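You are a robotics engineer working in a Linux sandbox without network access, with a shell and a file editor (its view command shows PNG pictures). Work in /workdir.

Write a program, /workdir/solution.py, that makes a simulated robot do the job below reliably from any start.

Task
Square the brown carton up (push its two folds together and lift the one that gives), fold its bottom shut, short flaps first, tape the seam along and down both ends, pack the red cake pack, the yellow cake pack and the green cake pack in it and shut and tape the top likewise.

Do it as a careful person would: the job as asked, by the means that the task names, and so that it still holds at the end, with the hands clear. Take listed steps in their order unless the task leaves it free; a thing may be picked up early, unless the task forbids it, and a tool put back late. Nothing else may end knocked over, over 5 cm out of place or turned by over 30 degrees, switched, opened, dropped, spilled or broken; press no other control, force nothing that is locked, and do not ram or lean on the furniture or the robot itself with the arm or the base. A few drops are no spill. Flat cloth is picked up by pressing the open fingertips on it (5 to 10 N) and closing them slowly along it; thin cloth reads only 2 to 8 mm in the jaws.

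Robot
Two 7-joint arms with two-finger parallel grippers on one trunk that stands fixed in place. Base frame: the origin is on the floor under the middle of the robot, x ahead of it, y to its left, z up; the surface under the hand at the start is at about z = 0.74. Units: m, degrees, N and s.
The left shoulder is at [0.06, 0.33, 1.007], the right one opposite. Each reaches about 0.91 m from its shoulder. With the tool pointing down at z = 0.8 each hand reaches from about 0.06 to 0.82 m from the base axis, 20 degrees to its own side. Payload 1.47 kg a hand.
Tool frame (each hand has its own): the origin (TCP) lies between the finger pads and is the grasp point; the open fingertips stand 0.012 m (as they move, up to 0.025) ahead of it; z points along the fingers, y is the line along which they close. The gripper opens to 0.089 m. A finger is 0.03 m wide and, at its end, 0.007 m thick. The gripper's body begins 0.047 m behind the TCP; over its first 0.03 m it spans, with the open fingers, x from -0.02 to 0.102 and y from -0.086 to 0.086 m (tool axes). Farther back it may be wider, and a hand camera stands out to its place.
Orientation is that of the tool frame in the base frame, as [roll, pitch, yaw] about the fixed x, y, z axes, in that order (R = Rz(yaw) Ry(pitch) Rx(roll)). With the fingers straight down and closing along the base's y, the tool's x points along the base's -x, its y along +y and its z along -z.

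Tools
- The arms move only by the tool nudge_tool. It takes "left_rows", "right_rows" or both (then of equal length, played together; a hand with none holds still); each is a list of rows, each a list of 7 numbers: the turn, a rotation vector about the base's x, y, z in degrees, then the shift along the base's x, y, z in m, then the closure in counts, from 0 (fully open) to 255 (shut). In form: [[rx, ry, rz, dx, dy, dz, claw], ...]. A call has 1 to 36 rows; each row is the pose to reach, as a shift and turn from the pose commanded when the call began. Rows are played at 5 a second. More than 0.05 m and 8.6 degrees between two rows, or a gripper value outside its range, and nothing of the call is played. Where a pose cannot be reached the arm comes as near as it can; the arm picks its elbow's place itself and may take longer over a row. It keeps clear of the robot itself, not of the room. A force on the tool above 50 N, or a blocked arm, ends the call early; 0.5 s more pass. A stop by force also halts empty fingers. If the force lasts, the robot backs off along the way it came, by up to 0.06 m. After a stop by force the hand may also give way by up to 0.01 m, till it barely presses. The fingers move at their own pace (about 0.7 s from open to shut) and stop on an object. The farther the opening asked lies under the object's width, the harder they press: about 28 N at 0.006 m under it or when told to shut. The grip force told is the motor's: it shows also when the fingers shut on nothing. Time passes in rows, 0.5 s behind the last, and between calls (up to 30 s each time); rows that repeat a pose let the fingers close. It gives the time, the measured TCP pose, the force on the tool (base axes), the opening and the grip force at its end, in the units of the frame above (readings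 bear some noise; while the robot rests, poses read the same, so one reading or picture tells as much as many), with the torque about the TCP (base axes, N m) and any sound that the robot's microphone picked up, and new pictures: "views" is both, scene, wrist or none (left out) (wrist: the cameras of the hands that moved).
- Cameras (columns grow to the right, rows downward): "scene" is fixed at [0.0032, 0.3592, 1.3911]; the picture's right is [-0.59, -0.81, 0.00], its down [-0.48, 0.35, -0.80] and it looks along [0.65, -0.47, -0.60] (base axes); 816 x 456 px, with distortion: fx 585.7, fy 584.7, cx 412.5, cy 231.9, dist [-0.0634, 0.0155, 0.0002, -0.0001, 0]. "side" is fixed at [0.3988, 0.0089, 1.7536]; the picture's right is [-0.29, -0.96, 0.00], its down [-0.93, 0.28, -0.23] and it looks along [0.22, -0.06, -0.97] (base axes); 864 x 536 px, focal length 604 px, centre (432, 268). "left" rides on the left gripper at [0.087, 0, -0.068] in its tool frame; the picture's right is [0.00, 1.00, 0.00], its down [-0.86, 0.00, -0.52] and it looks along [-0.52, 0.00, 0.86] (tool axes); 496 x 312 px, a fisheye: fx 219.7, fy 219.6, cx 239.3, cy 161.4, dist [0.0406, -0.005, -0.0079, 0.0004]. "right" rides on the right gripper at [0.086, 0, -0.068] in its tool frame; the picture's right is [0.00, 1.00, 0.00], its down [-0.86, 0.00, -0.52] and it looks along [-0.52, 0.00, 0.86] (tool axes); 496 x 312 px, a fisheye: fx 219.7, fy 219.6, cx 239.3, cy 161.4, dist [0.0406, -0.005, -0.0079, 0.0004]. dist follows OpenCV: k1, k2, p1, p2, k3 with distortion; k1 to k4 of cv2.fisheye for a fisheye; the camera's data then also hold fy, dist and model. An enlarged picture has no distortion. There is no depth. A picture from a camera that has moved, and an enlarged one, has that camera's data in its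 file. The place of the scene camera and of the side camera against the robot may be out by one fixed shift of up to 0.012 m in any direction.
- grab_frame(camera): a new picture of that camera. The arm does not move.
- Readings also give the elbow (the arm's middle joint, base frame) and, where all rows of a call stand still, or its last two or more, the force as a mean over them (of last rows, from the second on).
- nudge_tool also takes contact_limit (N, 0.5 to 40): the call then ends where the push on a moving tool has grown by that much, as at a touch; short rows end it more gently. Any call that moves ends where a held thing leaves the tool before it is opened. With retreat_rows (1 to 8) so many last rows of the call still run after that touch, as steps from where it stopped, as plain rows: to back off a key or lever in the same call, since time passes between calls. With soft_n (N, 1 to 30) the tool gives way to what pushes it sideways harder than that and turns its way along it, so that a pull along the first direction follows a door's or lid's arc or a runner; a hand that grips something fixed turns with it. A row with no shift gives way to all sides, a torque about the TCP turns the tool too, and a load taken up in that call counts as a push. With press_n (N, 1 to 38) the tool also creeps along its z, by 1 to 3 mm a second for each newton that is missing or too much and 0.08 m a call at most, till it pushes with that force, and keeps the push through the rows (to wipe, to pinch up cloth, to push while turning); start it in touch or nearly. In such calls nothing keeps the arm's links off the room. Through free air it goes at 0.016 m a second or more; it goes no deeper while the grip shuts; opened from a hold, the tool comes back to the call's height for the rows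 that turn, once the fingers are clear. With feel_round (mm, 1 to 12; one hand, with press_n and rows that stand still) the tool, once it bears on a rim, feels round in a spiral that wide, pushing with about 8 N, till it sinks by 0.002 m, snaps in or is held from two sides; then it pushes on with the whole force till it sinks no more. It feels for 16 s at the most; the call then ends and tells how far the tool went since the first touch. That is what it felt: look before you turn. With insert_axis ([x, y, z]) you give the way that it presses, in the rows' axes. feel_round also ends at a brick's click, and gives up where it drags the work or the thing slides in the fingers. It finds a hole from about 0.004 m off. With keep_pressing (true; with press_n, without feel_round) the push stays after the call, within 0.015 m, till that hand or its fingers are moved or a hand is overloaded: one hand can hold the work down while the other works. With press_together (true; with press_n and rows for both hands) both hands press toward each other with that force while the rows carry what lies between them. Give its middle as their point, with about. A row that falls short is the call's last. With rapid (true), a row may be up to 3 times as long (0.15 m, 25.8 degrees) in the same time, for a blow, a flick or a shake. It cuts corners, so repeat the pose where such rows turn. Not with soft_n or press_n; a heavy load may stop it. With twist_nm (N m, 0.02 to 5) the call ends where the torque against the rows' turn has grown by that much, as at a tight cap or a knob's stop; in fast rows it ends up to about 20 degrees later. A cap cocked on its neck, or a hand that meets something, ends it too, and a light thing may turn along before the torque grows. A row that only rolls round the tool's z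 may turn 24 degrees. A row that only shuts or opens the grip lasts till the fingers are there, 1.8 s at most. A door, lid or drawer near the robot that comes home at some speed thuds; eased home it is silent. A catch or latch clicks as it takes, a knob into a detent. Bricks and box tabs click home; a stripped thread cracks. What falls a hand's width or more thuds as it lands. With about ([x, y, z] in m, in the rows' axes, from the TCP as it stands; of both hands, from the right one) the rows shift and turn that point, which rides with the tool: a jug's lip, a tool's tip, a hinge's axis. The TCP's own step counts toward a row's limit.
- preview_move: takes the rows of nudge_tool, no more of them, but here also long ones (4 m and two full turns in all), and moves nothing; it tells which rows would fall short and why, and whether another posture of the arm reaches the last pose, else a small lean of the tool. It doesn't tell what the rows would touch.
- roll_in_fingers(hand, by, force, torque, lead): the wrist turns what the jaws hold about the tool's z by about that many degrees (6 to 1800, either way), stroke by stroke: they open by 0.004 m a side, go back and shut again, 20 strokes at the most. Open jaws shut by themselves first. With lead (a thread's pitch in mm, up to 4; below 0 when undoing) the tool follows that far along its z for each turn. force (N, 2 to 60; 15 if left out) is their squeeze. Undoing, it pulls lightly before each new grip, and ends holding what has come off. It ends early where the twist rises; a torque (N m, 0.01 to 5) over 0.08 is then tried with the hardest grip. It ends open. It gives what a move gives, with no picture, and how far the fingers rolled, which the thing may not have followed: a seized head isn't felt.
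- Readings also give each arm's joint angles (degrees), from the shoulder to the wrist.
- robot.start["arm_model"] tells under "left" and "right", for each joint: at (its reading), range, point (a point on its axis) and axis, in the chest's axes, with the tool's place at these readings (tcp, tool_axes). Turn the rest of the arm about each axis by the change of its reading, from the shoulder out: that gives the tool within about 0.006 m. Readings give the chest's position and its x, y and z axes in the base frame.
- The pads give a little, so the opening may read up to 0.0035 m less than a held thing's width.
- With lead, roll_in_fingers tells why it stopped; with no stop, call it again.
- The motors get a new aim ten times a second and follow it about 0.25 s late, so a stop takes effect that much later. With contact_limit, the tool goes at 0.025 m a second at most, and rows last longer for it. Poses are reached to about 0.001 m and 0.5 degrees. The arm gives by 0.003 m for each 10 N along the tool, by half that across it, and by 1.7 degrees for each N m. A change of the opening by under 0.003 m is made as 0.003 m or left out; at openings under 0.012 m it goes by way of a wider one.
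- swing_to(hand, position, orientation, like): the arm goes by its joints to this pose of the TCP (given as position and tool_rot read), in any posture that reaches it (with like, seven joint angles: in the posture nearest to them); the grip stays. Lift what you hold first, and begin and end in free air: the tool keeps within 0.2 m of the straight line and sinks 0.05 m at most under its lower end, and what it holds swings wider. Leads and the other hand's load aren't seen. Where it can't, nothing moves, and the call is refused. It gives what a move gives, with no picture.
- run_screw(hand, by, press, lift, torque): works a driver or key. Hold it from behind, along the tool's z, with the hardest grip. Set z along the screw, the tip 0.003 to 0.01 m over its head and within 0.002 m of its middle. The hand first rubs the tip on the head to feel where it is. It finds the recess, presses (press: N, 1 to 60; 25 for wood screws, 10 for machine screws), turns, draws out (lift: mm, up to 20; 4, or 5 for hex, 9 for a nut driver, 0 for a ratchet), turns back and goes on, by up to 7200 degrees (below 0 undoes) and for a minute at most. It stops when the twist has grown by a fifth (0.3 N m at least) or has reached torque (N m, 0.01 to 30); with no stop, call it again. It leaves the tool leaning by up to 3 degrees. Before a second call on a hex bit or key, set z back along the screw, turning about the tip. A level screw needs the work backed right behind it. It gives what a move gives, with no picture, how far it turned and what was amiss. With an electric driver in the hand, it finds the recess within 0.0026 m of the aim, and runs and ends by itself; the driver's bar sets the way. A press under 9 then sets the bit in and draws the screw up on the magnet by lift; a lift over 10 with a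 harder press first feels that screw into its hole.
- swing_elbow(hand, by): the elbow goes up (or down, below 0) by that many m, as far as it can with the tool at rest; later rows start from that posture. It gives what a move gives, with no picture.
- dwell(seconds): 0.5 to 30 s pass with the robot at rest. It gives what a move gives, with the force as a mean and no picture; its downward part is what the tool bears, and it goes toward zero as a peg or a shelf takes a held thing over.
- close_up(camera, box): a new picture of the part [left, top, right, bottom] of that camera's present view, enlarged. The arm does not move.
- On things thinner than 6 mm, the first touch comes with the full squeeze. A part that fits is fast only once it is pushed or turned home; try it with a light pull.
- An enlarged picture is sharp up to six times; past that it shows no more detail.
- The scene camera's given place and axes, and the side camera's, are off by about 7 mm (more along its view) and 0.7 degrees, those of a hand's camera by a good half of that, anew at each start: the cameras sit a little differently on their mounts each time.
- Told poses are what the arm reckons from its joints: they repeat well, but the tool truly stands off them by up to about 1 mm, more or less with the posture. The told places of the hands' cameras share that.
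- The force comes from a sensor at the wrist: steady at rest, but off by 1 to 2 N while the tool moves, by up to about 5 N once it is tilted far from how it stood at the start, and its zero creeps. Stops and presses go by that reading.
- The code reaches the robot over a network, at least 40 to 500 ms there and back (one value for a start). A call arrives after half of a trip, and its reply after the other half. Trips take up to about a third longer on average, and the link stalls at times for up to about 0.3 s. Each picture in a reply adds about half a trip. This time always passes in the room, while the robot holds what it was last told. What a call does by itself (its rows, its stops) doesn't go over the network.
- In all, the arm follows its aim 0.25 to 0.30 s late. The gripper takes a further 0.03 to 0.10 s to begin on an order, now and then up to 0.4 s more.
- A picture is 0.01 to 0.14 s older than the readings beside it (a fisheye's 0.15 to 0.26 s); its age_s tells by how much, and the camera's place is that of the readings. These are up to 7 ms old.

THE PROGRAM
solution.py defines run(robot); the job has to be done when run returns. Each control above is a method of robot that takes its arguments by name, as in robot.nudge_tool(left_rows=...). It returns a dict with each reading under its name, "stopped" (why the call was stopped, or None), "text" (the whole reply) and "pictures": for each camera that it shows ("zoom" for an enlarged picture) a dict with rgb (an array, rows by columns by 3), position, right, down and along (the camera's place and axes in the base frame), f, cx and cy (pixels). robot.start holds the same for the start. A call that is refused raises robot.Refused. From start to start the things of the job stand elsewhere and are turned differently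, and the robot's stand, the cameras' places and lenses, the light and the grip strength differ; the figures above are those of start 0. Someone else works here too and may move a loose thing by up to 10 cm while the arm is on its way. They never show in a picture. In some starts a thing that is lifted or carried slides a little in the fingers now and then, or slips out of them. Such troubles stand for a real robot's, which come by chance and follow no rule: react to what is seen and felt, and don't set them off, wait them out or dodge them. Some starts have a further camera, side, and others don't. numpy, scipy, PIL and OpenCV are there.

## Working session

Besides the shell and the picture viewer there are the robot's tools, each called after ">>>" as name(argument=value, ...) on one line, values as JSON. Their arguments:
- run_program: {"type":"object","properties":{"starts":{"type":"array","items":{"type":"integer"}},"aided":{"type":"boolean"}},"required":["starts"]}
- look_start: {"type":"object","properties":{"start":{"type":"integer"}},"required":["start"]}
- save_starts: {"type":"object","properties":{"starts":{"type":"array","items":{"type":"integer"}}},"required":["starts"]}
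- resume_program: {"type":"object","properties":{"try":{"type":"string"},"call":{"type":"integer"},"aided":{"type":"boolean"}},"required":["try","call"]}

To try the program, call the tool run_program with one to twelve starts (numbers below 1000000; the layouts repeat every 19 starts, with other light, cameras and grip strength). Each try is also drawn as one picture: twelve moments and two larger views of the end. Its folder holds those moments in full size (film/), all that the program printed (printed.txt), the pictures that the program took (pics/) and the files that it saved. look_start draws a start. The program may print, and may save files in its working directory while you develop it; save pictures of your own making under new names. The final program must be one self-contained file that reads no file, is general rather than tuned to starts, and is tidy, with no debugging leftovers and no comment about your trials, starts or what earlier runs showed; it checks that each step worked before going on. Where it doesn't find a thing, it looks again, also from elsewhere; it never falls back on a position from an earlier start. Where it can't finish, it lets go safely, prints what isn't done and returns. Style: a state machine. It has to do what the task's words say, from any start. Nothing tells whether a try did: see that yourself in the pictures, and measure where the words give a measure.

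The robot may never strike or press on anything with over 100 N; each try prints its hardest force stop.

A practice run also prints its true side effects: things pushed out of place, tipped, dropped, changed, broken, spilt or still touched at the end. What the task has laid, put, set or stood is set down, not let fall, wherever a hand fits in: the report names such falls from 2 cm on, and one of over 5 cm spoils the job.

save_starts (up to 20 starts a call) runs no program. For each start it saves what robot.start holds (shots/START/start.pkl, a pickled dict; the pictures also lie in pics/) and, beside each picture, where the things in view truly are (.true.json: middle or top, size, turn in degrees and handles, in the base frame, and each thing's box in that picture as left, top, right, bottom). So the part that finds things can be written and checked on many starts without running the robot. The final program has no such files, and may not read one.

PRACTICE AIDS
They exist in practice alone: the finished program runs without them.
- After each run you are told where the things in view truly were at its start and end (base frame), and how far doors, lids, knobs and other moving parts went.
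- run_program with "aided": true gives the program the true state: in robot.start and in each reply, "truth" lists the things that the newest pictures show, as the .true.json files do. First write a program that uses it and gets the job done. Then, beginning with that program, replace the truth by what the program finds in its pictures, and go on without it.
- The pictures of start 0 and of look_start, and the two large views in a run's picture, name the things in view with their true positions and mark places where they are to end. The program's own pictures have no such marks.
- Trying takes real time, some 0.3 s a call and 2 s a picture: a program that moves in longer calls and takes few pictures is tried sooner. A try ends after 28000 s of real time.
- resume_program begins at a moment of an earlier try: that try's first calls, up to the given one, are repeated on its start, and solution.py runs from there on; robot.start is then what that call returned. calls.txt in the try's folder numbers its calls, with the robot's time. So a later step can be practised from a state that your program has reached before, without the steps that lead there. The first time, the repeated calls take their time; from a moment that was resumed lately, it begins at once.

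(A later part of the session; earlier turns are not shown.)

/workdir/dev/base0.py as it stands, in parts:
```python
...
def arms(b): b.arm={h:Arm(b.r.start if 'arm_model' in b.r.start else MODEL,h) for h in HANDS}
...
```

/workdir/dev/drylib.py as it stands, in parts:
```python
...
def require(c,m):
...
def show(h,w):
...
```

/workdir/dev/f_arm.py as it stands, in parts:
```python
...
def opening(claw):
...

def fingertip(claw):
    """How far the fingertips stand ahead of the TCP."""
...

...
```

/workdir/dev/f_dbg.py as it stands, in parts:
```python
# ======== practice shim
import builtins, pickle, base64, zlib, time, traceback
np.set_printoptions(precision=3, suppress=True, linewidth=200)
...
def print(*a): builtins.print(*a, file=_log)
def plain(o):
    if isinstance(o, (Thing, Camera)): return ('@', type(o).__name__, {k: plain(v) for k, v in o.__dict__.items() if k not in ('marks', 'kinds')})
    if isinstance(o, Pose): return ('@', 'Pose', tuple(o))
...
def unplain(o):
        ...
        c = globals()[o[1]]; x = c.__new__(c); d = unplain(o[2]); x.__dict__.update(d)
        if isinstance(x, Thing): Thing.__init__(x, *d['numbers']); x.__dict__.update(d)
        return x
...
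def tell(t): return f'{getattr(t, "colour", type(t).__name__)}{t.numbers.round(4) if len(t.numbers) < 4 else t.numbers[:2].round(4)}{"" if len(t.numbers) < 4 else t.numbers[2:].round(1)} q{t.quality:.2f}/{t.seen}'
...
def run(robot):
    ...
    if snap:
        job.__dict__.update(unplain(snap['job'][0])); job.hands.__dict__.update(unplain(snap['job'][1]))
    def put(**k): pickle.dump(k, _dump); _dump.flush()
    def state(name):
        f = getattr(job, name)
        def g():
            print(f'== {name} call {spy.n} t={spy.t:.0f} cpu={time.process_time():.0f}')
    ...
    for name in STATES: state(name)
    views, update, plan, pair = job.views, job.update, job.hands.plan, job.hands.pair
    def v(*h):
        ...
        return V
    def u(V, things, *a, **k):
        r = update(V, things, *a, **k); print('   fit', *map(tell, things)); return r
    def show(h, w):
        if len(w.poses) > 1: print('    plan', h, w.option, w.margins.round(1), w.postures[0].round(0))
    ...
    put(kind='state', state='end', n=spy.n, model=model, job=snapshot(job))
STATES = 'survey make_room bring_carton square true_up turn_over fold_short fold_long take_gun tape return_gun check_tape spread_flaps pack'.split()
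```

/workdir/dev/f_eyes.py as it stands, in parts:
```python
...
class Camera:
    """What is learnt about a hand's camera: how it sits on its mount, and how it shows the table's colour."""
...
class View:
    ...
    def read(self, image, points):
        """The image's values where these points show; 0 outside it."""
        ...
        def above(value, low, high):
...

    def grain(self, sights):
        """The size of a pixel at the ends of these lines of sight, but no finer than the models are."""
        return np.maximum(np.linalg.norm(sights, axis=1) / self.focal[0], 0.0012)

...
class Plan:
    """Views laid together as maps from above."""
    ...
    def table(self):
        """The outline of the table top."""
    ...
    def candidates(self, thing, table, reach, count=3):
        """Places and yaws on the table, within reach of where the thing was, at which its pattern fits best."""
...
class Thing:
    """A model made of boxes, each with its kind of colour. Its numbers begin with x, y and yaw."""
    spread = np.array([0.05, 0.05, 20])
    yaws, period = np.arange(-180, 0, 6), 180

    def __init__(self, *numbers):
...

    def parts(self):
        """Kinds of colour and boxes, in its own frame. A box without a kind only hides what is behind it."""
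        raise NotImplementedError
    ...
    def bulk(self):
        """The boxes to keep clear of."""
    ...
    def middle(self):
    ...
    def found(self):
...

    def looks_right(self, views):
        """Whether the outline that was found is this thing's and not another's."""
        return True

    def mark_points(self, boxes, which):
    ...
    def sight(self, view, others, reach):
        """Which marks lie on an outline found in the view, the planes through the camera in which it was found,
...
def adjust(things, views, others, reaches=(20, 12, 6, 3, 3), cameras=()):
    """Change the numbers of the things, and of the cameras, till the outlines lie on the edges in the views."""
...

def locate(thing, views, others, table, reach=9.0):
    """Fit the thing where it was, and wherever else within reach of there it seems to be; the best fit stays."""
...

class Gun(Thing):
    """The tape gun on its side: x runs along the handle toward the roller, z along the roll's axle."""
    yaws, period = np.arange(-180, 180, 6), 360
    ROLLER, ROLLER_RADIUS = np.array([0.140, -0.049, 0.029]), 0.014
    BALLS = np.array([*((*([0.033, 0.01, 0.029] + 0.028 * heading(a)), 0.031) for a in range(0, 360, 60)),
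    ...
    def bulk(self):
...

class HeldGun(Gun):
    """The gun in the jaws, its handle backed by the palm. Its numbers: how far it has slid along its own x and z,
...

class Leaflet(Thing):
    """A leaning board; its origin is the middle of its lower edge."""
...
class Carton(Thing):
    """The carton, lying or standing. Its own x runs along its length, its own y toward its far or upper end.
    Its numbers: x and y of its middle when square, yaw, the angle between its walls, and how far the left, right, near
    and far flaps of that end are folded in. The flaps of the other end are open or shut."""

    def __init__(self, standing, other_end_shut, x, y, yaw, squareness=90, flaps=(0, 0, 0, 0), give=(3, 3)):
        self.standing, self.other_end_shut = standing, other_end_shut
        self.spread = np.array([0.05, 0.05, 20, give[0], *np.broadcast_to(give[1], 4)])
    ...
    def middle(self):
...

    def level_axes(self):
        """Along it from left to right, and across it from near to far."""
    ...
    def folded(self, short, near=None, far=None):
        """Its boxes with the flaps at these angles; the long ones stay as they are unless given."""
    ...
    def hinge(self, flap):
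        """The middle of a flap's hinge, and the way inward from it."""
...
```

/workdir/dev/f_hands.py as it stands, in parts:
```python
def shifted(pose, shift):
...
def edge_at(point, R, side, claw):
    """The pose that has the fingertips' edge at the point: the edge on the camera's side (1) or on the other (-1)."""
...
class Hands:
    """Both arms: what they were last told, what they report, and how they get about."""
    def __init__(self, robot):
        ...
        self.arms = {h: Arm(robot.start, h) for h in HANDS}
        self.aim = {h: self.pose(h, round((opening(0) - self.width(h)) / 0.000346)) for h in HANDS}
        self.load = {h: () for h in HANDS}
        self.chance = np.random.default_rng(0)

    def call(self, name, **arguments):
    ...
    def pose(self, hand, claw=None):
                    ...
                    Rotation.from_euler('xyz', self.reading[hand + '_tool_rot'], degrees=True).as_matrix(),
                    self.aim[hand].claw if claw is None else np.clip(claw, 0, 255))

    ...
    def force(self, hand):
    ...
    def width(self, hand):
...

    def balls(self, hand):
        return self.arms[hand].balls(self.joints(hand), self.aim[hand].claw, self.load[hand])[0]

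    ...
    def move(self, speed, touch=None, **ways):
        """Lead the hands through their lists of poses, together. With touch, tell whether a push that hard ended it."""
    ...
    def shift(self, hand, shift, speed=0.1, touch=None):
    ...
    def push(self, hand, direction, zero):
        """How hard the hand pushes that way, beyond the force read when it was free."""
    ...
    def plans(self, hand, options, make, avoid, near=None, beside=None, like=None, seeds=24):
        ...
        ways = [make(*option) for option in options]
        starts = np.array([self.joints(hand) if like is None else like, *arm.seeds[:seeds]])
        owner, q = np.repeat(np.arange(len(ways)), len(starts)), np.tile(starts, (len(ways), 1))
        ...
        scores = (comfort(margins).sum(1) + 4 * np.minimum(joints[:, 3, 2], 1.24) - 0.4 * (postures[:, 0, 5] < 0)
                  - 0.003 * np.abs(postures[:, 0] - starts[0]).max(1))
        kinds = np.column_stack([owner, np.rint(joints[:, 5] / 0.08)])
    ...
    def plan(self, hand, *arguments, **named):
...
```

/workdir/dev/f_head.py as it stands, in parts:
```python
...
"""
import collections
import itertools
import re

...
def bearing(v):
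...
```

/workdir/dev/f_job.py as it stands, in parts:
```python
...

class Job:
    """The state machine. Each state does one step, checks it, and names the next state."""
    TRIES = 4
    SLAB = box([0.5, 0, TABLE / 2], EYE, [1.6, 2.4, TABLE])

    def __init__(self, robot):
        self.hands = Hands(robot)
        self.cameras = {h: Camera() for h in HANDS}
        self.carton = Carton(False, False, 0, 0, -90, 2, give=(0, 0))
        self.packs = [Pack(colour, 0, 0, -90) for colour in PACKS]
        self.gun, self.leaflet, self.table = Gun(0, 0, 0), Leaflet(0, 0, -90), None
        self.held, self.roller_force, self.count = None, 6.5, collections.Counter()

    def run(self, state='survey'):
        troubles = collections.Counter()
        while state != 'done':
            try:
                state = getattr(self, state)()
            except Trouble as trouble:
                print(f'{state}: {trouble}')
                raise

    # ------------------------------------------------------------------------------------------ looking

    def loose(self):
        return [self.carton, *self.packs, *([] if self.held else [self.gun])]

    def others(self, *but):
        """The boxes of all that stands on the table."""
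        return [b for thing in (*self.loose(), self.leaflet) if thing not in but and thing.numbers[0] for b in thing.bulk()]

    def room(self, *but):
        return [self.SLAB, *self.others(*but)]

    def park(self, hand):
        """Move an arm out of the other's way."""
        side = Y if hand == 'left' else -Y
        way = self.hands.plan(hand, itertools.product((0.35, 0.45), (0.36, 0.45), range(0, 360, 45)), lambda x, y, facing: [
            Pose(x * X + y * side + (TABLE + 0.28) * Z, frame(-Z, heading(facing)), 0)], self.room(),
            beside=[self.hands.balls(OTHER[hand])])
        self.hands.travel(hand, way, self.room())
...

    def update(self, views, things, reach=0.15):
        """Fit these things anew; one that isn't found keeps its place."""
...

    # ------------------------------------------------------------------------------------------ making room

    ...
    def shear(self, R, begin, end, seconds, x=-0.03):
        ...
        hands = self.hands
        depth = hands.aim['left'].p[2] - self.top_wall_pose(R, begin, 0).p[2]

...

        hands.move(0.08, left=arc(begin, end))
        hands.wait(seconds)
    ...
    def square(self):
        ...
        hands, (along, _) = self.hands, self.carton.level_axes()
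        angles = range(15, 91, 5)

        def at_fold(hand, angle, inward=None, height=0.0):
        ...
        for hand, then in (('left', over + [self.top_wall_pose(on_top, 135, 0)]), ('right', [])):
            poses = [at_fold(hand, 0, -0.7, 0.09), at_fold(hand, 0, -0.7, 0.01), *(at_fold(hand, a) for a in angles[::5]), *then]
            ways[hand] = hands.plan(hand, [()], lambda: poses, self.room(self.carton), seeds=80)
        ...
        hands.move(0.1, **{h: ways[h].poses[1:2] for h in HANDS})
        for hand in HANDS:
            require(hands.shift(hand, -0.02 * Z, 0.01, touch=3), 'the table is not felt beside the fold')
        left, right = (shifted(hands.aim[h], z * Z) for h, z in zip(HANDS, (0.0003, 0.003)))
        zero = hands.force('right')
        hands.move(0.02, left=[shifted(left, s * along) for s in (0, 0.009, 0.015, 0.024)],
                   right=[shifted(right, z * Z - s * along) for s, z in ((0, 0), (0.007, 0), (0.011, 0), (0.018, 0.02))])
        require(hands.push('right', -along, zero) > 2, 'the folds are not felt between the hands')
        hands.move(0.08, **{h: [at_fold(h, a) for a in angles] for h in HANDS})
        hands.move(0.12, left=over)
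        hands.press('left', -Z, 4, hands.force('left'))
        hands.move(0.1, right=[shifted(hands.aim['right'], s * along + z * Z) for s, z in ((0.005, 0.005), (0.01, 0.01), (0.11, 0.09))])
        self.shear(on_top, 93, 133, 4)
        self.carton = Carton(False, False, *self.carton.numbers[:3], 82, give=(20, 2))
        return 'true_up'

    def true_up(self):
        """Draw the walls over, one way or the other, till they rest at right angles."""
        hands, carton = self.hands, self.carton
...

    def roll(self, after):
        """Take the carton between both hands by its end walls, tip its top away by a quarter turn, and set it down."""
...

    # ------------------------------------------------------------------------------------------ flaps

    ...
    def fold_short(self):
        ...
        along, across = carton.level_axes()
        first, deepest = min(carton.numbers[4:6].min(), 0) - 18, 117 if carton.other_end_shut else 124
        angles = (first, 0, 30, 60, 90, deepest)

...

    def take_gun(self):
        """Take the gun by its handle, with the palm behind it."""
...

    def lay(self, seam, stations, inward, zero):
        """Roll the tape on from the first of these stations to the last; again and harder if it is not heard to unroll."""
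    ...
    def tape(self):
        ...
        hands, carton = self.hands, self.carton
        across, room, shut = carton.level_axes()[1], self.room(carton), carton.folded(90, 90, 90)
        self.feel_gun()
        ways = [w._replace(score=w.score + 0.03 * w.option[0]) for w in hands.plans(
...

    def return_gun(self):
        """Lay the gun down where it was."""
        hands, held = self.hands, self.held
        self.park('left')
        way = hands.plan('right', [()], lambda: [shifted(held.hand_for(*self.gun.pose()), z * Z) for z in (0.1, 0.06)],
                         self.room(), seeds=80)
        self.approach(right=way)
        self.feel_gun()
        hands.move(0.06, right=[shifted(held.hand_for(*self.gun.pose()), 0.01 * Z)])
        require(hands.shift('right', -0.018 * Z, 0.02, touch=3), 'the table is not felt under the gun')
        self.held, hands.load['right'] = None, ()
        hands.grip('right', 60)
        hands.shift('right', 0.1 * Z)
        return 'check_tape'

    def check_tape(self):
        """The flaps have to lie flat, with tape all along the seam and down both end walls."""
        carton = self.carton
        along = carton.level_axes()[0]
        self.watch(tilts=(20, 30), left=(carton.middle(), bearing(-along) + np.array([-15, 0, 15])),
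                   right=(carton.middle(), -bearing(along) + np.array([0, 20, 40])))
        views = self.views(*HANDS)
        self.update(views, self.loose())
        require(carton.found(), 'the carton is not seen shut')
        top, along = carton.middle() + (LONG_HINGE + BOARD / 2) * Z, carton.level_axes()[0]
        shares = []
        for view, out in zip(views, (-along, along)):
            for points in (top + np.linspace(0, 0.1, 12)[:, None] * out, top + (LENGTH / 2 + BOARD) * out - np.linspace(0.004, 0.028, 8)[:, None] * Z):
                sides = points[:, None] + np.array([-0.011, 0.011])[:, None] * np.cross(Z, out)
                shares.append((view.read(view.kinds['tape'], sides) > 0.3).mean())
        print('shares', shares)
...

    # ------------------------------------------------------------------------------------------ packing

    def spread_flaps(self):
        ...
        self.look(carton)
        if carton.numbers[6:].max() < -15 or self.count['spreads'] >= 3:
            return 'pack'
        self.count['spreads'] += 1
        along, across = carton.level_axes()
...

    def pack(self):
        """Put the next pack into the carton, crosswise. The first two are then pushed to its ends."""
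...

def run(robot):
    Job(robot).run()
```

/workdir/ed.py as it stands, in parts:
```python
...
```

```bash
cd /workdir && cp -r dev /tmp/dev_bak_042 && python3 - <<'E'
from ed import *
sub('f_head', "import collections\n", "import collections\nimport copy\n")
# ---------------- eyes
sub('f_eyes', '''    spread = np.array([0.05, 0.05, 20])
    yaws, period = np.arange(-180, 0, 6), 180
''', '''    name, spread, tolerance = 'thing', np.array([0.05, 0.05, 20]), 0.007
    yaws, period = np.arange(-180, 0, 6), 180
''')
sub('f_eyes', '''    def looks_right(self, views):
        """Whether the outline that was found is this thing's and not another's."""
        return True
''', '''    def merit(self):
        return self.quality ** 2 * self.seen ** 0.5

    def looks_right(self, views):
        """Whether the outline that was found is this thing's and not another's."""
        return True

    def shapes(self):
        """Other shapes that it may have taken."""
        return []

    def apart_from(self, other):
        x, y, yaw = (self.numbers - other.numbers)[:3]
        return np.hypot(x, y) > self.tolerance or abs(yaw) > 6

    def become(self, other):
        vars(self).update(vars(other))
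''')
between('f_eyes', "def locate(thing", "class Gun(Thing):", '''def locate(thing, views, others, table, reach):
    """A copy of the thing, fitted where it was or wherever else within reach of there it fits better."""
    was, fits = thing.numbers, []
    for x, y, yaw in [was[:3], *Plan(views).candidates(thing, table, reach)]:
        fit = copy.copy(thing)
        fit.numbers = np.array([x, y, was[2] + wrap(yaw - was[2], thing.period), *was[3:]])
        adjust([fit], views, others)
        fit.quality *= fit.looks_right(views)
        fits.append(fit)
    return max(fits, key=Thing.merit)


class Pack(Thing):
    """A cake pack, lying on a face or on a long side, on the table or on the carton's floor."""

    def __init__(self, colour, x, y, yaw, size=PACK):
        self.colour, self.name, self.size, self.floor = colour, colour + ' pack', size, 0.0
        self.grip_width = size[1]
        super().__init__(x, y, yaw)

    def parts(self):
        return [('pack', box([0, 0, self.size[2] / 2], EYE, self.size))]

    def pose(self):
        return turn(Z, self.numbers[2]), np.array([*self.numbers[:2], TABLE + self.floor])

    def shapes(self):
        return [Pack(self.colour, *self.numbers, self.size[[0, 2, 1]])]

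    def balls(self):
        return np.array([(s, 0, self.size[2] / 2, 0.034) for s in (-0.042, 0, 0.042)])

    def looks_right(self, views):
        b, spots = self.boxes()[0], np.array(list(itertools.product(np.linspace(-0.8, 0.8, 7), (-0.6, 0, 0.6), [1])))
        top = b[:, 3] + (spots * b[:, 4]) @ b[:, :3].T
        shown = {colour: sum(v.read(v.kinds[colour] * v.free, top).sum() for v in views) for colour in PACKS}
        return shown[self.colour] == max(shown.values()) > 2

    def pattern(self):
        (u, v), top = self.size[:2] / 2, self.floor + self.size[2]
        return [(self.colour, top, (-u, u, -v, v), 1), (self.colour, self.floor, (-u, u, -v, v), 0.5),
                ('pack', top, (-u, u, -v, v), 0.5),
                (self.colour, top, (-u - 0.03, u + 0.03, -v - 0.03, v + 0.03), -0.5)]


''')
between('f_eyes', "    yaws, period = np.arange(-180, 180, 6), 360\n    ROLLER", "    def parts(self):\n        return [('blue'", '''    name, yaws, period, grip_width = 'tape gun', np.arange(-180, 180, 6), 360, 0.022
    ROLLER, ROLLER_RADIUS = np.array([0.140, -0.049, 0.029]), 0.014

    def balls(self):
        return np.array([*((*([0.033, 0.01, 0.029] + 0.028 * heading(a)), 0.031) for a in range(0, 360, 60)),
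                         (0.14, -0.049, 0.042, 0.016), (0.14, -0.049, 0.016, 0.016), (0.105, -0.03, 0.029, 0.028),
                         (-0.14, -0.0175, 0.029, 0.018), (-0.11, -0.0175, 0.029, 0.018)])

''')
between('f_eyes', "class HeldGun(Gun):", "class Leaflet(Thing):", '''class Held(Thing):
    """A thing in a hand's jaws. They close across its y at a point of it, and are pitched toward its x.

    Its numbers: how far they have slid along its x and z since, and pivoted."""
    spread = np.array([0.01, 0.003, 6])

    def __init__(self, thing, hand, point, pitch):
        self.thing, self.hand, self.point, self.pitch, self.tool = thing, hand, np.array(point), pitch, None
        super().__init__(0, 0, 0)

    def parts(self):
        return self.thing.parts()

    def grip(self):
        """The tool's axes and place in the thing's frame."""
        along, up, pivot = self.numbers
        return frame([sin(self.pitch + pivot), 0, -cos(self.pitch + pivot)], X), self.point + [along, 0, up]

    def pose(self):
        R, p = self.grip()
        return self.tool.R @ R.T, self.tool.p - self.tool.R @ R.T @ p

    def hand_for(self, axes, origin, claw=255, lift=0.0):
        """The pose of the hand that gives the thing this pose, or one that much higher."""
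        R, p = self.grip()
        return Pose(origin + axes @ p + lift * Z, axes @ R, claw)

    def balls(self):
        (R, p), balls = self.grip(), self.thing.balls()
        return np.column_stack([(balls[:, :3] - p) @ R, balls[:, 3]])


''')
sub('f_eyes', '''The flaps of the other end are open or shut."""

''', '''The flaps of the other end are open or shut."""
    name, tolerance = 'carton', 0.01

''')
sub('f_eyes', '''    def level_axes(self):''', '''    def is_shut(self):
        return self.numbers[6:].min() > 78

    def shapes(self):
        if self.standing:
            return [Carton(True, self.other_end_shut, *self.numbers[:4], (short, short, near, far), (2, 15))
                    for short, near, far in ((0, 0, 0), (0, -24, -24), (65, -10, -10), (87, 50, -10), (87, 50, 50), (90, 90, 90))]
        angles = () if self.is_shut() else (2, 20, 40, 60, 80, 100)
        return [Carton(False, False, *self.numbers[:3], angle, give=(12, 2)) for angle in angles]

    def level_axes(self):''')
# ---------------- arm / hands
sub('f_arm', '''def fingertip(claw):''', '''def claw_for(width):
    return int(np.clip(round((opening(0) - width) / 0.000346), 0, 255))


def fingertip(claw):''')
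sub('f_hands', "self.pose(h, round((opening(0) - self.width(h)) / 0.000346))", "self.pose(h, claw_for(self.width(h)))")
sub('f_hands', "if claw is None else np.clip(claw, 0, 255))", "if claw is None else claw)")
sub('f_hands', "        self.chance = np.random.default_rng(0)\n", "        self.chance, self.effort = np.random.default_rng(0), 1\n")
sub('f_hands', "*arm.seeds[:seeds]])", "*arm.seeds[:seeds * self.effort]])")
sub('f_hands', "- 0.003 * np.abs(postures[:, 0] - starts[0]).max(1))", "- (0.003 if like is None else 0.01) * np.abs(postures[:, 0] - starts[0]).max(1))")
sub('f_hands', '''    def balls(self, hand):
        return self.arms[hand].balls(self.joints''', '''    def squeezes(self, hand):
        return self.reading[hand + '_finger_force'] > 3 and self.width(hand) > 0.004

    def balls(self, hand):
        return self.arms[hand].balls(self.joints''')

# ---------------- job
between('f_job', "class Job:", "    def park(self, hand):", '''class Job:
    """The state machine. Each state does one step, checks it, and names the next state."""
    TRIES, VISITS = 4, 25
    SLAB = box([0.5, 0, TABLE / 2], EYE, [1.6, 2.4, TABLE])
    NOWHERE = (-3, 0, -90)

    def __init__(self, robot):
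        self.hands = Hands(robot)
        self.cameras = {h: Camera() for h in HANDS}
        self.carton = Carton(False, False, *self.NOWHERE, 2, give=(0, 0))
        self.packs = [Pack(colour, *self.NOWHERE) for colour in PACKS]
        self.gun, self.leaflet, self.table = Gun(*self.NOWHERE), Leaflet(*self.NOWHERE), None
        self.held = None  # what a hand carries
        self.slipped = None  # what has left the jaws and has yet to be seen to
        self.home = None  # the pose from which the last thing was taken
        self.former = []  # the carton as it was before a turn that may have failed
        self.packed = {}  # for each colour in the carton, how far to the right of the middle that pack lies
        self.ends_taped, self.roller_force, self.count = 0, 6.5, collections.Counter()

    def run(self, state='survey'):
        visits, troubles = collections.Counter(), collections.Counter()
        while state != 'done':
            visits[state] += 1
            if visits[state] > self.VISITS or max(troubles.values(), default=0) >= self.TRIES:
                return self.give_up()
            try:
                state = getattr(self, state)()
            except (Trouble, self.hands.robot.Refused) as trouble:
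                print(f'{state}: {trouble}')
                troubles[state, self.ends_taped, len(self.packed)] += 1
                self.hands.effort = 1 + max(troubles.values()) // 2
                state = 'survey' if state == 'survey' else 'recover'
        print('The carton is packed, and taped at both ends.')

    # ------------------------------------------------------------------------------------------ after a trouble

    def withdraw(self):
        """Lift both hands clear. Jaws that have closed on what they are not to carry let go of it first."""
        hands, ways = self.hands, {}
        clear = corners(self.carton.bulk())[:, 2].max() + 0.05
        if self.held and not self.gripping():
            self.slipped = self.held.thing
            self.held.tool = hands.pose(self.held.hand)
            self.slipped.numbers = np.array([*self.held.pose()[1][:2], bearing(self.held.pose()[0][:, 0])])
            self.unload()
        for hand in HANDS:
            if hands.squeezes(hand) and not len(hands.load[hand]):
                hands.grip(hand, claw_for(hands.width(hand) + 0.02))
            balls, aim = hands.balls(hand), hands.aim[hand]
            rise = clear - (balls[:, 2] - balls[:, 3]).min()
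            if rise > 0:
                ways[hand] = [shifted(aim, z * Z - 0.015 * aim.R[:, 2]) for z in (0, rise)]
        if ways:
            hands.move(0.06, **ways)

    def recover(self):
        """Draw back, put down what is held, and find what has slipped; a gun that has slipped goes back to its place."""
        self.withdraw()
        if self.slipped is self.gun and not self.held:
            home = self.home
            self.grasp_gun()
            self.home = home
        elif self.slipped and not self.held:
            self.look(self.carton, tilts=(0, 8))
            self.look(self.slipped, any_shape=True)
            self.note_pack(self.slipped)
        if self.held:
            self.put_back()
        self.slipped = None
        return 'take_stock'

    def take_stock(self):
        """See what shape the carton is in, and go on from there."""
        self.look(self.carton, any_shape=True)
        carton, self.former = self.carton, []
        angle, short, long = carton.numbers[3], carton.numbers[4:6].min(), carton.numbers[6:].min()
        if not carton.standing:
            if angle < 10:
                self.carton = Carton(False, False, *carton.numbers[:3], 2, give=(0, 0))
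                return 'make_room'
            return 'turn_over' if carton.is_shut() else 'square' if angle < 60 else 'true_up'
        x, y, yaw = self.work_spot()
        if np.hypot(*(carton.numbers[:2] - [x, y])) > 0.035 or abs(carton.numbers[2] - yaw) > 9:
            self.carry(Carton(True, carton.other_end_shut, x, y, yaw, angle, carton.numbers[4:]), 0)
            return 'take_stock'
        if carton.other_end_shut and len(self.packed) < len(self.packs):
            return 'spread_flaps'
        return 'check_tape' if carton.is_shut() else 'fold_short' if short < 45 else 'fold_long' if long < 25 else 'take_gun'

    def give_up(self):
        """Let go safely, and tell what is not done."""
        for step in (self.withdraw, self.put_back, self.withdraw):
            try:
                if self.held or step == self.withdraw:
                    step()
            except (Trouble, self.hands.robot.Refused) as trouble:
                print(f'letting go: {trouble}')
        steps = {'squaring the carton up': self.carton.numbers[3] > 80, 'shutting and taping its bottom': self.ends_taped,
                 **{f'packing the {pack.name}': pack.colour in self.packed for pack in self.packs},
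                 'shutting and taping its top': self.ends_taped == 2,
                 'putting down what is held': not self.held, 'seeing to what has slipped': not self.slipped}
        print('Not done:', ', '.join(step for step, done in steps.items() if not done))

    # ------------------------------------------------------------------------------------------ looking

    def loose(self):
        return [thing for thing in (self.carton, *self.packs, self.gun) if not (self.held and self.held.thing is thing)]

    def others(self, *but):
        """The boxes of all that stands on the table."""
        return [b for thing in (*self.loose(), self.leaflet) if thing not in but for b in thing.bulk()]

    def room(self, *but):
        return [self.SLAB, *self.others(*but)]

''')
between('f_job', "    def update(self, views, things", "    # ------------------------------------------------------------------------------------------ making room", '''    def sight(self, views, thing, reach=0.15, shapes=()):
        """The thing as these views show it best, in its own shape or one of the others."""
        return max((locate(shape, views, self.others(thing), self.table, reach) for shape in (thing, *shapes)), key=Thing.merit)

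    def look(self, thing, hands=HANDS, bearings=(90, 120, 150), tilts=(10, 20), any_shape=False):
        """Find where a thing is now, if need be from other sides, and note if another is plainly somewhere else."""
        for round_by, away, reach in ((bearings, 0.38, 0.15), ((40, 60, 175), 0.44, 9.0), ((100, 135), 0.52, 9.0)):
            self.watch(away, tilts, **{hand: (thing.middle(), round_by) for hand in hands})
            views = self.views(*hands)
            for other in self.loose():
                if other is not thing and getattr(other, 'colour', None) not in self.packed:
                    sighting = self.sight(views, other)
                    if sighting.found() and sighting.quality > 0.7 and sighting.apart_from(other):
                        other.become(sighting)
            shapes = thing.shapes() + self.former * (thing is self.carton) if any_shape else ()
            sighting = self.sight(views, thing, reach, shapes)
            if sighting.found():
                thing.become(sighting)
                return views
        raise Trouble(f'the {thing.name} is not to be seen')

    def confirm(self, thing, *hands):
        """Make sure that a thing is still where it was when the hands set out."""
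        sighting = self.sight(self.views(*hands), thing)
        if sighting.found() and sighting.apart_from(thing):
            thing.become(sighting)
            raise Trouble(f'the {thing.name} has moved')
        require(sighting.seen < 25 or sighting.quality > 0.35, f'the {thing.name} is not where it was')

    def survey(self):
        """Look over the table from all sides, find the things, and learn how the cameras sit on the hands."""
        views, further = self.views(*HANDS), 0.08 * self.count['surveys']
        self.count['surveys'] += 1
        for bearings, left, right in (((80, 100), 0.12, -0.3), ((10, 30), 0.05, -0.35), ((-80, -100), 0.2, -0.5)):
            x = 0.55 + further * (bearings[0] != 10)
            self.watch(0.45, (0, 8), left=(np.array([x, left, TABLE]), bearings), right=(np.array([x, right, TABLE]), bearings))
            views += self.views(*HANDS)
        self.table = Plan(views).table()
        for thing in (*self.loose(), self.leaflet):
            thing.become(self.sight(views, thing, 9.0))
        adjust(self.loose(), views, self.leaflet.bulk(), (8, 5, 3, 3), list(self.cameras.values()))
        adjust([self.leaflet], views, self.others(self.leaflet))
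        require(all(thing.found() for thing in self.loose()), 'not all things are found')
        return 'make_room'

    # ------------------------------------------------------------------------------------------ holding

    def gripping(self):
        hands, held = self.hands, self.held
        return hands.squeezes(held.hand) and abs(hands.width(held.hand) - held.thing.grip_width) < 0.005

    def unload(self):
        self.hands.load[self.held.hand], self.held = (), None

    def pick_up(self, held, way, claw):
        """Go down round a thing along a way of three poses, close the jaws on it, and lift it."""
        hands, hand, thing = self.hands, held.hand, held.thing
        self.approach(**{hand: way})
        self.confirm(thing, hand)
        hands.move(0.08, **{hand: way.poses[1:2]})
        require(not hands.move(0.03, touch=6, **{hand: way.poses[2:]}), f'the fingers do not go down round the {thing.name}')
        hands.grip(hand, claw)
        require(abs(hands.width(hand) - thing.grip_width) < 0.005, f'the {thing.name} is not between the jaws')
        self.held, self.home, hands.load[hand] = held, thing.pose(), held.balls()
        hands.move(0.06, **{hand: [shifted(hands.aim[hand], z * Z) for z in (0.02, 0.1)]})
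        require(self.gripping(), f'the {thing.name} has left the jaws')

    def feel(self):
        """See how the held thing sits in the jaws."""
        hands, held = self.hands, self.held
        require(self.gripping(), f'the {held.thing.name} has left the jaws')
        hands.load[held.hand] = ()
        views = self.views(held.hand)
        held.tool, was = hands.pose(held.hand), held.numbers
        adjust([held], views, [], (16, 10, 5, 3, 3))
        if not held.found():
            held.numbers = was
        hands.load[held.hand] = held.balls()

    def put_back(self):
        """Set the held thing down where it was taken from."""
        hands, held, (axes, origin) = self.hands, self.held, self.home
        hand, thing, claw = held.hand, held.thing, hands.aim[held.hand].claw
        self.approach(**{hand: hands.plan(hand, [()], lambda: [held.hand_for(axes, origin, claw, z) for z in (0.1, 0.06)],
                                          self.room(), seeds=80)})
        self.feel()
        hands.move(0.06, **{hand: [held.hand_for(axes, origin, claw, 0.015)]})
        require(hands.shift(hand, -0.027 * Z, 0.02, touch=3), f'the table is not felt under the {thing.name}')
        self.unload()
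        thing.numbers = np.array([*origin[:2], bearing(axes[:, 0])])
        hands.grip(hand, claw_for(thing.grip_width + 0.025))
        hands.shift(hand, 0.1 * Z)

''')
# shear
between('f_job', "        depth = hands.aim['left'].p[2] - self.top_wall_pose", "        hands.move(0.08, left=arc(begin, end))", '''        along = self.carton.level_axes()[0]
        height = hands.aim['left'].p[2] - self.top_wall_pose(R, begin, 0).p[2]

        def arc(first, last):
            return [shifted(self.top_wall_pose(R, a, 0, x), height * (along * cos(a) + Z * sin(a)))
                    for a in np.linspace(first, last, 10)]

''')
# square from any angle
sub('f_job', "        angles = range(15, 91, 5)\n", "        flat = self.carton.numbers[3] < 10\n        begin = 0 if flat else self.carton.numbers[3]\n        angles = np.linspace(max(begin, 15), 90, 16)\n")
sub('f_job', "poses = [at_fold(hand, 0, -0.7, 0.09), at_fold(hand, 0, -0.7, 0.01),", "poses = [at_fold(hand, begin, -0.7, 0.09), at_fold(hand, begin, -0.7, 0.01),")
between('f_job', "        for hand in HANDS:\n            require(hands.shift(hand, -0.02 * Z, 0.01, touch=3), 'the table is not felt beside", "        hands.move(0.12, left=over)", '''        zero = hands.force('right')
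        if flat:
            for hand in HANDS:
                require(hands.shift(hand, -0.02 * Z, 0.01, touch=3), 'the table is not felt beside the fold')
            left, right = (shifted(hands.aim[h], z * Z) for h, z in zip(HANDS, (0.0003, 0.003)))
            hands.move(0.02, left=[shifted(left, s * along) for s in (0, 0.009, 0.015, 0.024)],
                       right=[shifted(right, z * Z - s * along) for s, z in ((0, 0), (0.007, 0), (0.011, 0), (0.018, 0.02))])
            require(hands.push('right', -along, zero) > 2, 'the folds are not felt between the hands')
        else:
            hands.move(0.03, left=[at_fold('left', begin, -0.7)], right=[at_fold('right', begin, -0.7, -0.004)])
        hands.move(0.08, **{h: [at_fold(h, a) for a in angles[:5]] for h in HANDS})
        require(1 < hands.push('right', -along, zero) < 18, 'the fold does not give')
        hands.move(0.08, **{h: [at_fold(h, a) for a in angles[5:]] for h in HANDS})
''')
between('f_job', "    def roll(self, after):", "    # ------------------------------------------------------------------------------------------ flaps", '''    def carry(self, after, tip):
        """Take the carton between both hands by its end walls, tip its top away by that angle, and set it down."""
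        hands, carton = self.hands, self.carton
        along, boxes, begin, end = carton.level_axes()[0], carton.boxes(), carton.middle(), after.middle()
        high, lift = (TABLE + 0.175, 0.02) if tip else (begin[2] + 0.006, 0.004)

        def stage(f, z):
            spin = turn(Z, f * (after.numbers[2] - carton.numbers[2])) @ turn(along, -tip * f)
            return np.array([*(begin + f * (end - begin))[:2], z]), spin

        stages = [(stage(0, begin[2]), gap) for gap in (0.045, 0.012, -0.005)]
        stages += [(stage(f, np.interp(f, [0, 0.3, 0.7, 1], [begin[2] + lift, high, high, end[2] + lift + 0.005])), -0.005)
                   for f in (0, 0.1, 0.2, 0.3, 0.5, 0.7, 0.8, 0.9, 1)]
        stages += [(stage(1, end[2] + z), gap) for z, gap in ((0.008, -0.005), (-0.001, -0.005), (-0.001, 0.012), (0.01, 0.045))]
        near = [placed(boxes, spin, at - spin @ begin) for (at, spin), _ in stages]
        ways = {}
        for hand, out in zip(HANDS, (-along, along)):
            def make(raised, begun, side):
                up = turn(along, begun) @ Z
                R = frame(-out * cos(raised) - up * sin(raised), side * up)
                grip = edge_at(out * (LENGTH / 2 + BOARD) + 0.008 * up, R, side, 85)
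                return [Pose(at + spin @ (grip.p + gap * out), spin @ R, 85) for (at, spin), gap in stages]

            options = itertools.product((25, 35, 45, 55, 63), (15, 30, 45, 60, 70, 80) if tip else (-20, 0, 20), (-1, 1))
            ways[hand] = hands.plan(hand, options, make, self.room(carton, *self.contents()), near)
        self.approach(**ways)
        self.confirm(carton, *HANDS)

        def both(speed, part):
            hands.move(speed, **{h: ways[h].poses[part] for h in HANDS})

        def squeeze(along):
            return hands.push('left', along, zeros['left']) + hands.push('right', -along, zeros['right'])

        both(0.1, slice(1, 2))
        zeros = {h: hands.force(h) for h in HANDS}
        both(0.03, slice(2, 3))
        require(squeeze(along) > 5, 'the carton is not felt between the hands')
        self.carton, self.former = after, [carton]
        both(0.09, slice(3, -3))
        require(squeeze(after.level_axes()[0]) > 5, 'the carton has left the hands')
        self.former = []
        both(0.02, slice(-3, -2))
        both(0.03, slice(-2, -1))
        both(0.1, slice(-1, None))

    def turn_over(self):
        """A quarter turn: first to stand bottom up, then to lie on its side again, and at last to stand upright."""
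        carton, (x, y, yaw) = self.carton, self.work_spot()
        if carton.standing:
            self.carry(Carton(False, False, x, y, yaw - 15, carton.numbers[3], (90,) * 4, give=(2, 2)), 90)
            self.look(self.carton)
            return 'turn_over'
        self.carry(Carton(True, carton.is_shut(), x, y, yaw, 180 - carton.numbers[3]), 90)
        return 'spread_flaps' if carton.is_shut() else 'fold_short'

''')
sub('f_job', "        first, deepest = min(carton.numbers[4:6].min(), 0) - 18, 117 if carton.other_end_shut else 124\n",
 '''        headroom = carton.hinge(LEFT)[0][2] - max([TABLE, *(corners(p.boxes())[:, 2].max() for p in self.contents())])
        first = min(carton.numbers[4:6].min(), 0) - 18
        deepest = 90 + np.degrees(np.arcsin(min((headroom - 0.008) / FLAP, sin(34))))
''')
between('f_job', "    def take_gun(self):", "    def lay(self, seam", '''    def grasp_gun(self):
        """Take the gun by its handle, with the palm behind it."""
        gun, held = self.gun, Held(self.gun, 'right', [-0.075, -0.0175, 0.03], 48)
        self.look(gun, ['right'], (60, 90, 120, 150))
        way = self.hands.plan('right', [()], lambda: [held.hand_for(*gun.pose(), 60, z) for z in (0.1, 0.055, 0)],
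                              self.room(gun), seeds=80)
        self.pick_up(held, way, 255)

    def take_gun(self):
        self.look(self.carton)
        require(self.carton.numbers[6:].min() > 25, 'a long flap stands up again')
        self.grasp_gun()
        return 'tape'

''')
sub('f_job', "self.feel_gun()", "self.feel()", 9)
sub('f_job', "across, room, shut = carton.level_axes()[1], self.room(carton), carton.folded(90, 90, 90)", "across, room, shut = carton.level_axes()[1], self.room(carton, *self.contents()), carton.folded(90, 90, 90)")
between('f_job', "    def return_gun(self):", "    # ------------------------------------------------------------------------------------------ packing", '''    def return_gun(self):
        self.park('left')
        self.put_back()
        return 'check_tape'

    def check_tape(self):
        """The flaps have to lie flat, with tape all along the seam and down both end walls; else another strip follows."""
        carton, along = self.carton, self.carton.level_axes()[0]
        self.watch(tilts=(20, 30), left=(carton.middle(), bearing(-along) + np.array([-15, 0, 15])),
                   right=(carton.middle(), -bearing(along) + np.array([0, 20, 40])))
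        views = self.views(*HANDS)
        sighting = self.sight(views, carton)
        require(sighting.found() and sighting.is_shut(), 'the carton is not seen shut')
        carton.become(sighting)
        (along, across), top = carton.level_axes(), carton.middle() + (LONG_HINGE + BOARD / 2) * Z
        seam = top + np.linspace(-0.096, 0.096, 12)[:, None] * along
        taped = [*np.any([view.shows_tape(seam, across) for view in views], axis=0)]
        for view, out in zip(views, (-along, along)):
            taped += [*view.shows_tape(top + (LENGTH / 2 + BOARD) * out - np.array([[0.016], [0.028], [0.04]]) * Z, across)]
        print('taped', np.array(taped, int))
        self.count['strips', self.ends_taped] += 1
        if not all(taped) and self.count['strips', self.ends_taped] < 3:
            self.roller_force = min(self.roller_force + 1, 8.5)
            return 'take_gun'
        if not all(taped):
            print('Not done: the tape is not seen to stick all along its way')
        self.ends_taped = 1 + carton.other_end_shut
        return 'done' if carton.other_end_shut else 'turn_over'

''')
sub('f_eyes', '''

    def grain(self, sights):''', '''
    def shows_tape(self, points, across):
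        """Whether the carton is more orange at these points than beside them, or else shines there."""
        def colour(offset):
            spots = points[:, None] + offset * np.array([-1.25, -1, -0.75, 0.75, 1, 1.25])[:, None] * across
            return np.log(np.median(self.read(self.rgb, spots), axis=1) + 8)

        red, _, blue = (colour(0.012) - colour(0.046)).T
        return (red - blue > 0.15) | (blue > 0.17)

    def grain(self, sights):''')
sub('f_job', '''        if carton.numbers[6:].max() < -15 or self.count['spreads'] >= 3:
            return 'pack'
''', '''        if carton.numbers[6:].max() < -15 or self.count['spreads'] >= 3:
            return 'check_packs'
''')
between('f_job', "    def pack(self):", "def run(robot):", '''    def contents(self):
        return [pack for pack in self.packs if pack.colour in self.packed]

    def note_pack(self, pack):
        """Note whether a pack lies in the carton, and where."""
        along, across = (axis @ (pack.middle() - self.carton.middle()) for axis in self.carton.level_axes())
        self.packed.pop(pack.colour, None)
        if abs(along) < LENGTH / 2 and abs(across) < WIDTH / 2:
            self.packed[pack.colour] = along
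        pack.floor = 2 * BOARD * (pack.colour in self.packed)

    def in_the_way(self):
        """The packs in the carton that leave too little room in its middle, each with the end (-1, 1) that it belongs at."""
        packs = sorted(self.contents(), key=lambda pack: self.packed[pack.colour])
        ends = (-1, 1) if len(packs) == 2 else [np.sign(s) for s in self.packed.values()]
        return [(pack, end) for pack, end in zip(packs, ends) if end * self.packed[pack.colour] - pack.size[1] / 2 < 0.04]

    def check_packs(self):
        """See how the packs lie in the carton."""
        carton = self.carton
        views = self.look(carton, tilts=(0, 8))
        for pack in self.contents():
            place = carton.middle() + self.packed[pack.colour] * carton.level_axes()[0]
            pack.numbers = np.array([*place[:2], carton.numbers[2] + 90])
        for pack in self.contents():
            sighting = self.sight(views, pack)
            if sighting.found():
                pack.become(sighting)
            elif not pack.looks_right(views):
                self.look(pack, any_shape=True)
            self.note_pack(pack)
        if len(self.packed) == len(self.packs):
            return 'fold_short'
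        return 'push_pack' if self.in_the_way() and self.count['pushes', len(self.packed)] < 3 else 'pack'

    def push_pack(self):
        """With shut fingers, push a pack to its end of the carton, and a little more, as the carton may slide along."""
        hands, carton, (pack, end) = self.hands, self.carton, self.in_the_way()[0]
        self.count['pushes', len(self.packed)] += 1
        along, across = carton.level_axes()
        askew = abs(wrap(pack.numbers[2] - carton.numbers[2] + 90, 180))
        behind = pack.size[1] / 2 + 0.014 + 0.0005 * askew
        stroke = LENGTH / 2 - pack.size[1] - 0.0065 + behind - end * self.packed[pack.colour]

        def make(side, pitch, aside):
            R = frame(lean(-side * across, pitch), side * across)
            tips = pack.middle() - end * behind * along + aside * across - R[:, 2] * fingertip(255)
            return [Pose(tips + end * s * along + z * Z, R, 255) for s, z in ((0, 0.19), (0, 0.035), (0, 0), (stroke, 0))]

        way = hands.plan('left', itertools.product((-1, 1), (10, 17, 24), (0, -0.008, 0.008)), make,
                         self.room(carton, *self.contents()), [carton.boxes()] * 4)
        self.approach(left=way)
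        self.confirm(carton, *HANDS)
        hands.move(0.08, left=way.poses[1:2])
        require(not hands.move(0.03, touch=5, left=way.poses[2:3]), f'the fingers do not go down beside the {pack.name}')
        further = end * (0.016 if len(self.packed) == 1 else 0.005) * along
        hands.move(0.04, left=[shifted(way.poses[3], further)])
        hands.move(0.08, left=[shifted(way.poses[3], further - 0.03 * end * along + z * Z) for z in (0, 0.19)])
        self.packed[pack.colour] = end * (LENGTH - pack.size[1]) / 2
        return 'check_packs'

    def pack(self):
        """Put the next pack into the carton, crosswise and near to its middle."""
        hands, carton = self.hands, self.carton
        pack = next(pack for pack in self.packs if pack.colour not in self.packed)
        self.look(pack, ['left'], (60, 90, 120, 150))
        places = list(self.packed.values())
        s = np.mean(places) if len(places) == 2 else -0.018 if sum(places) > 0 else 0.018
        floor = carton.middle() + s * carton.level_axes()[0] - (SHORT_HINGE - BOARD / 2) * Z
        wide, opened, closed = (claw_for(pack.size[1] + gap) for gap in (0.024, 0.014, -0.004))

        def grasp(pitch, offset):
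            return Held(pack, 'left', [offset, 0, pack.size[2] - 0.003], pitch)

        def way_in(held, side, claw):
            return [held.hand_for(turn(Z, carton.numbers[2] + side * 90), floor, claw, z) for z in (0.2, 0.13, 0.07, 0.012, 0)]

        place = hands.plan('left', itertools.product((-1, 1), (12, 18, 24), (0, -0.012, 0.012)),
                           lambda side, *how: way_in(grasp(*how), side, opened),
                           self.room(carton, *self.contents(), pack), [carton.boxes()] * 5)
        side, held = place.option[0], grasp(*place.option[1:])
        picks = hands.plans('left', [(0,), (180,)], lambda spin: [
            held.hand_for(turn(Z, pack.numbers[2] + spin), pack.pose()[1], wide, z) for z in (0.09, 0.04, 0)],
            self.room(pack), seeds=60)
        if not picks:
            self.slide_pack(pack, lambda body: shortfall(0.58 - self.reach('left', body.mean(1)), 0)
                            + shortfall(distance(body, self.others(pack)).min(1), 0.06))
            return 'pack'
        pack.numbers[2] += picks[0].option[0]
        self.pick_up(held, picks[0], closed)
        self.approach(left=place._replace(poses=way_in(held, side, closed)))
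        self.confirm(carton, *HANDS)
        self.feel()
        above, *_, down = way_in(held, side, closed)
        hands.move(0.06, left=[above])
        touched = hands.move(0.03, touch=3.5, left=[shifted(down, -0.012 * Z)])
        require(touched and hands.aim['left'].p[2] < down.p[2] + 0.012, f'the {pack.name} does not come to rest on the floor')
        self.unload()
        self.packed[pack.colour], pack.floor = s, 2 * BOARD
        pack.numbers = np.array([*floor[:2], carton.numbers[2] + 90])
        hands.grip('left', opened)
        hands.move(0.08, left=[above._replace(claw=opened)])
        return 'check_packs'


''')
# ---------------- shim
sub('f_dbg', "check_tape spread_flaps pack'", "check_tape spread_flaps check_packs push_pack pack recover take_stock'")
sub('f_dbg', "views, update, plan, pair = job.views, job.update, job.hands.plan, job.hands.pair", "views, sight, plan, pair, feel = job.views, job.sight, job.hands.plan, job.hands.pair, job.feel")
between('f_dbg', "    def u(V, things", "    def show(h, w):", '''    def u(V, thing, *a, **k):
        r = sight(V, thing, *a, **k)
        if thing is job.carton or r.found() or sys._getframe(1).f_locals.get('other') is not thing: print('   fit', tell(r))
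        return r
    def fl():
        feel(); print('   feel', job.held.numbers.round(4), f'q{job.held.quality:.2f}/{job.held.seen}')
    job.feel = fl
''')
sub('f_dbg', "job.views, job.update, job.hands.plan", "job.views, job.sight, job.hands.plan")
sub('f_dbg', "import builtins, pickle,", "import sys, builtins, pickle,")
sub('f_dbg', "        job.__dict__.update(unplain(snap['job'][0])); job.hands.__dict__.update(unplain(snap['job'][1]))\n",
"""        job.__dict__.update(unplain(snap['job'][0])); job.hands.__dict__.update(unplain(snap['job'][1]))
        same = {t.name: t for t in (job.carton, job.gun, *job.packs)}
        if job.held: job.held.thing = same[job.held.thing.name]
        if job.slipped: job.slipped = same[job.slipped.name]
""")
sub('f_dbg', "        if isinstance(x, Thing): Thing", "        if isinstance(x, Pack): x.name, x.grip_width = x.colour + ' pack', x.size[1]\n        if isinstance(x, Thing): Thing")
sub('f_dbg', """if isinstance(o, (Thing, Camera)):""", """if isinstance(o, (Thing, Camera)):""")
E
grep -n "self.room(carton)" dev/f_job.py | cut -c1-140
```

```text
470:        way = hands.plan('left', itertools.product((0, -25, 25, 50), (20, 33, 45)), make, self.room(carton),
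560:                                        lambda *option: path(hand, angles, *option), self.room(carton),
578:        (along, across), room = carton.level_axes(), self.room(carton)
769:                               self.room(carton), [carton.folded(0, min(a, begin), min(a, begin)) for a in (begin, *angles)])
```

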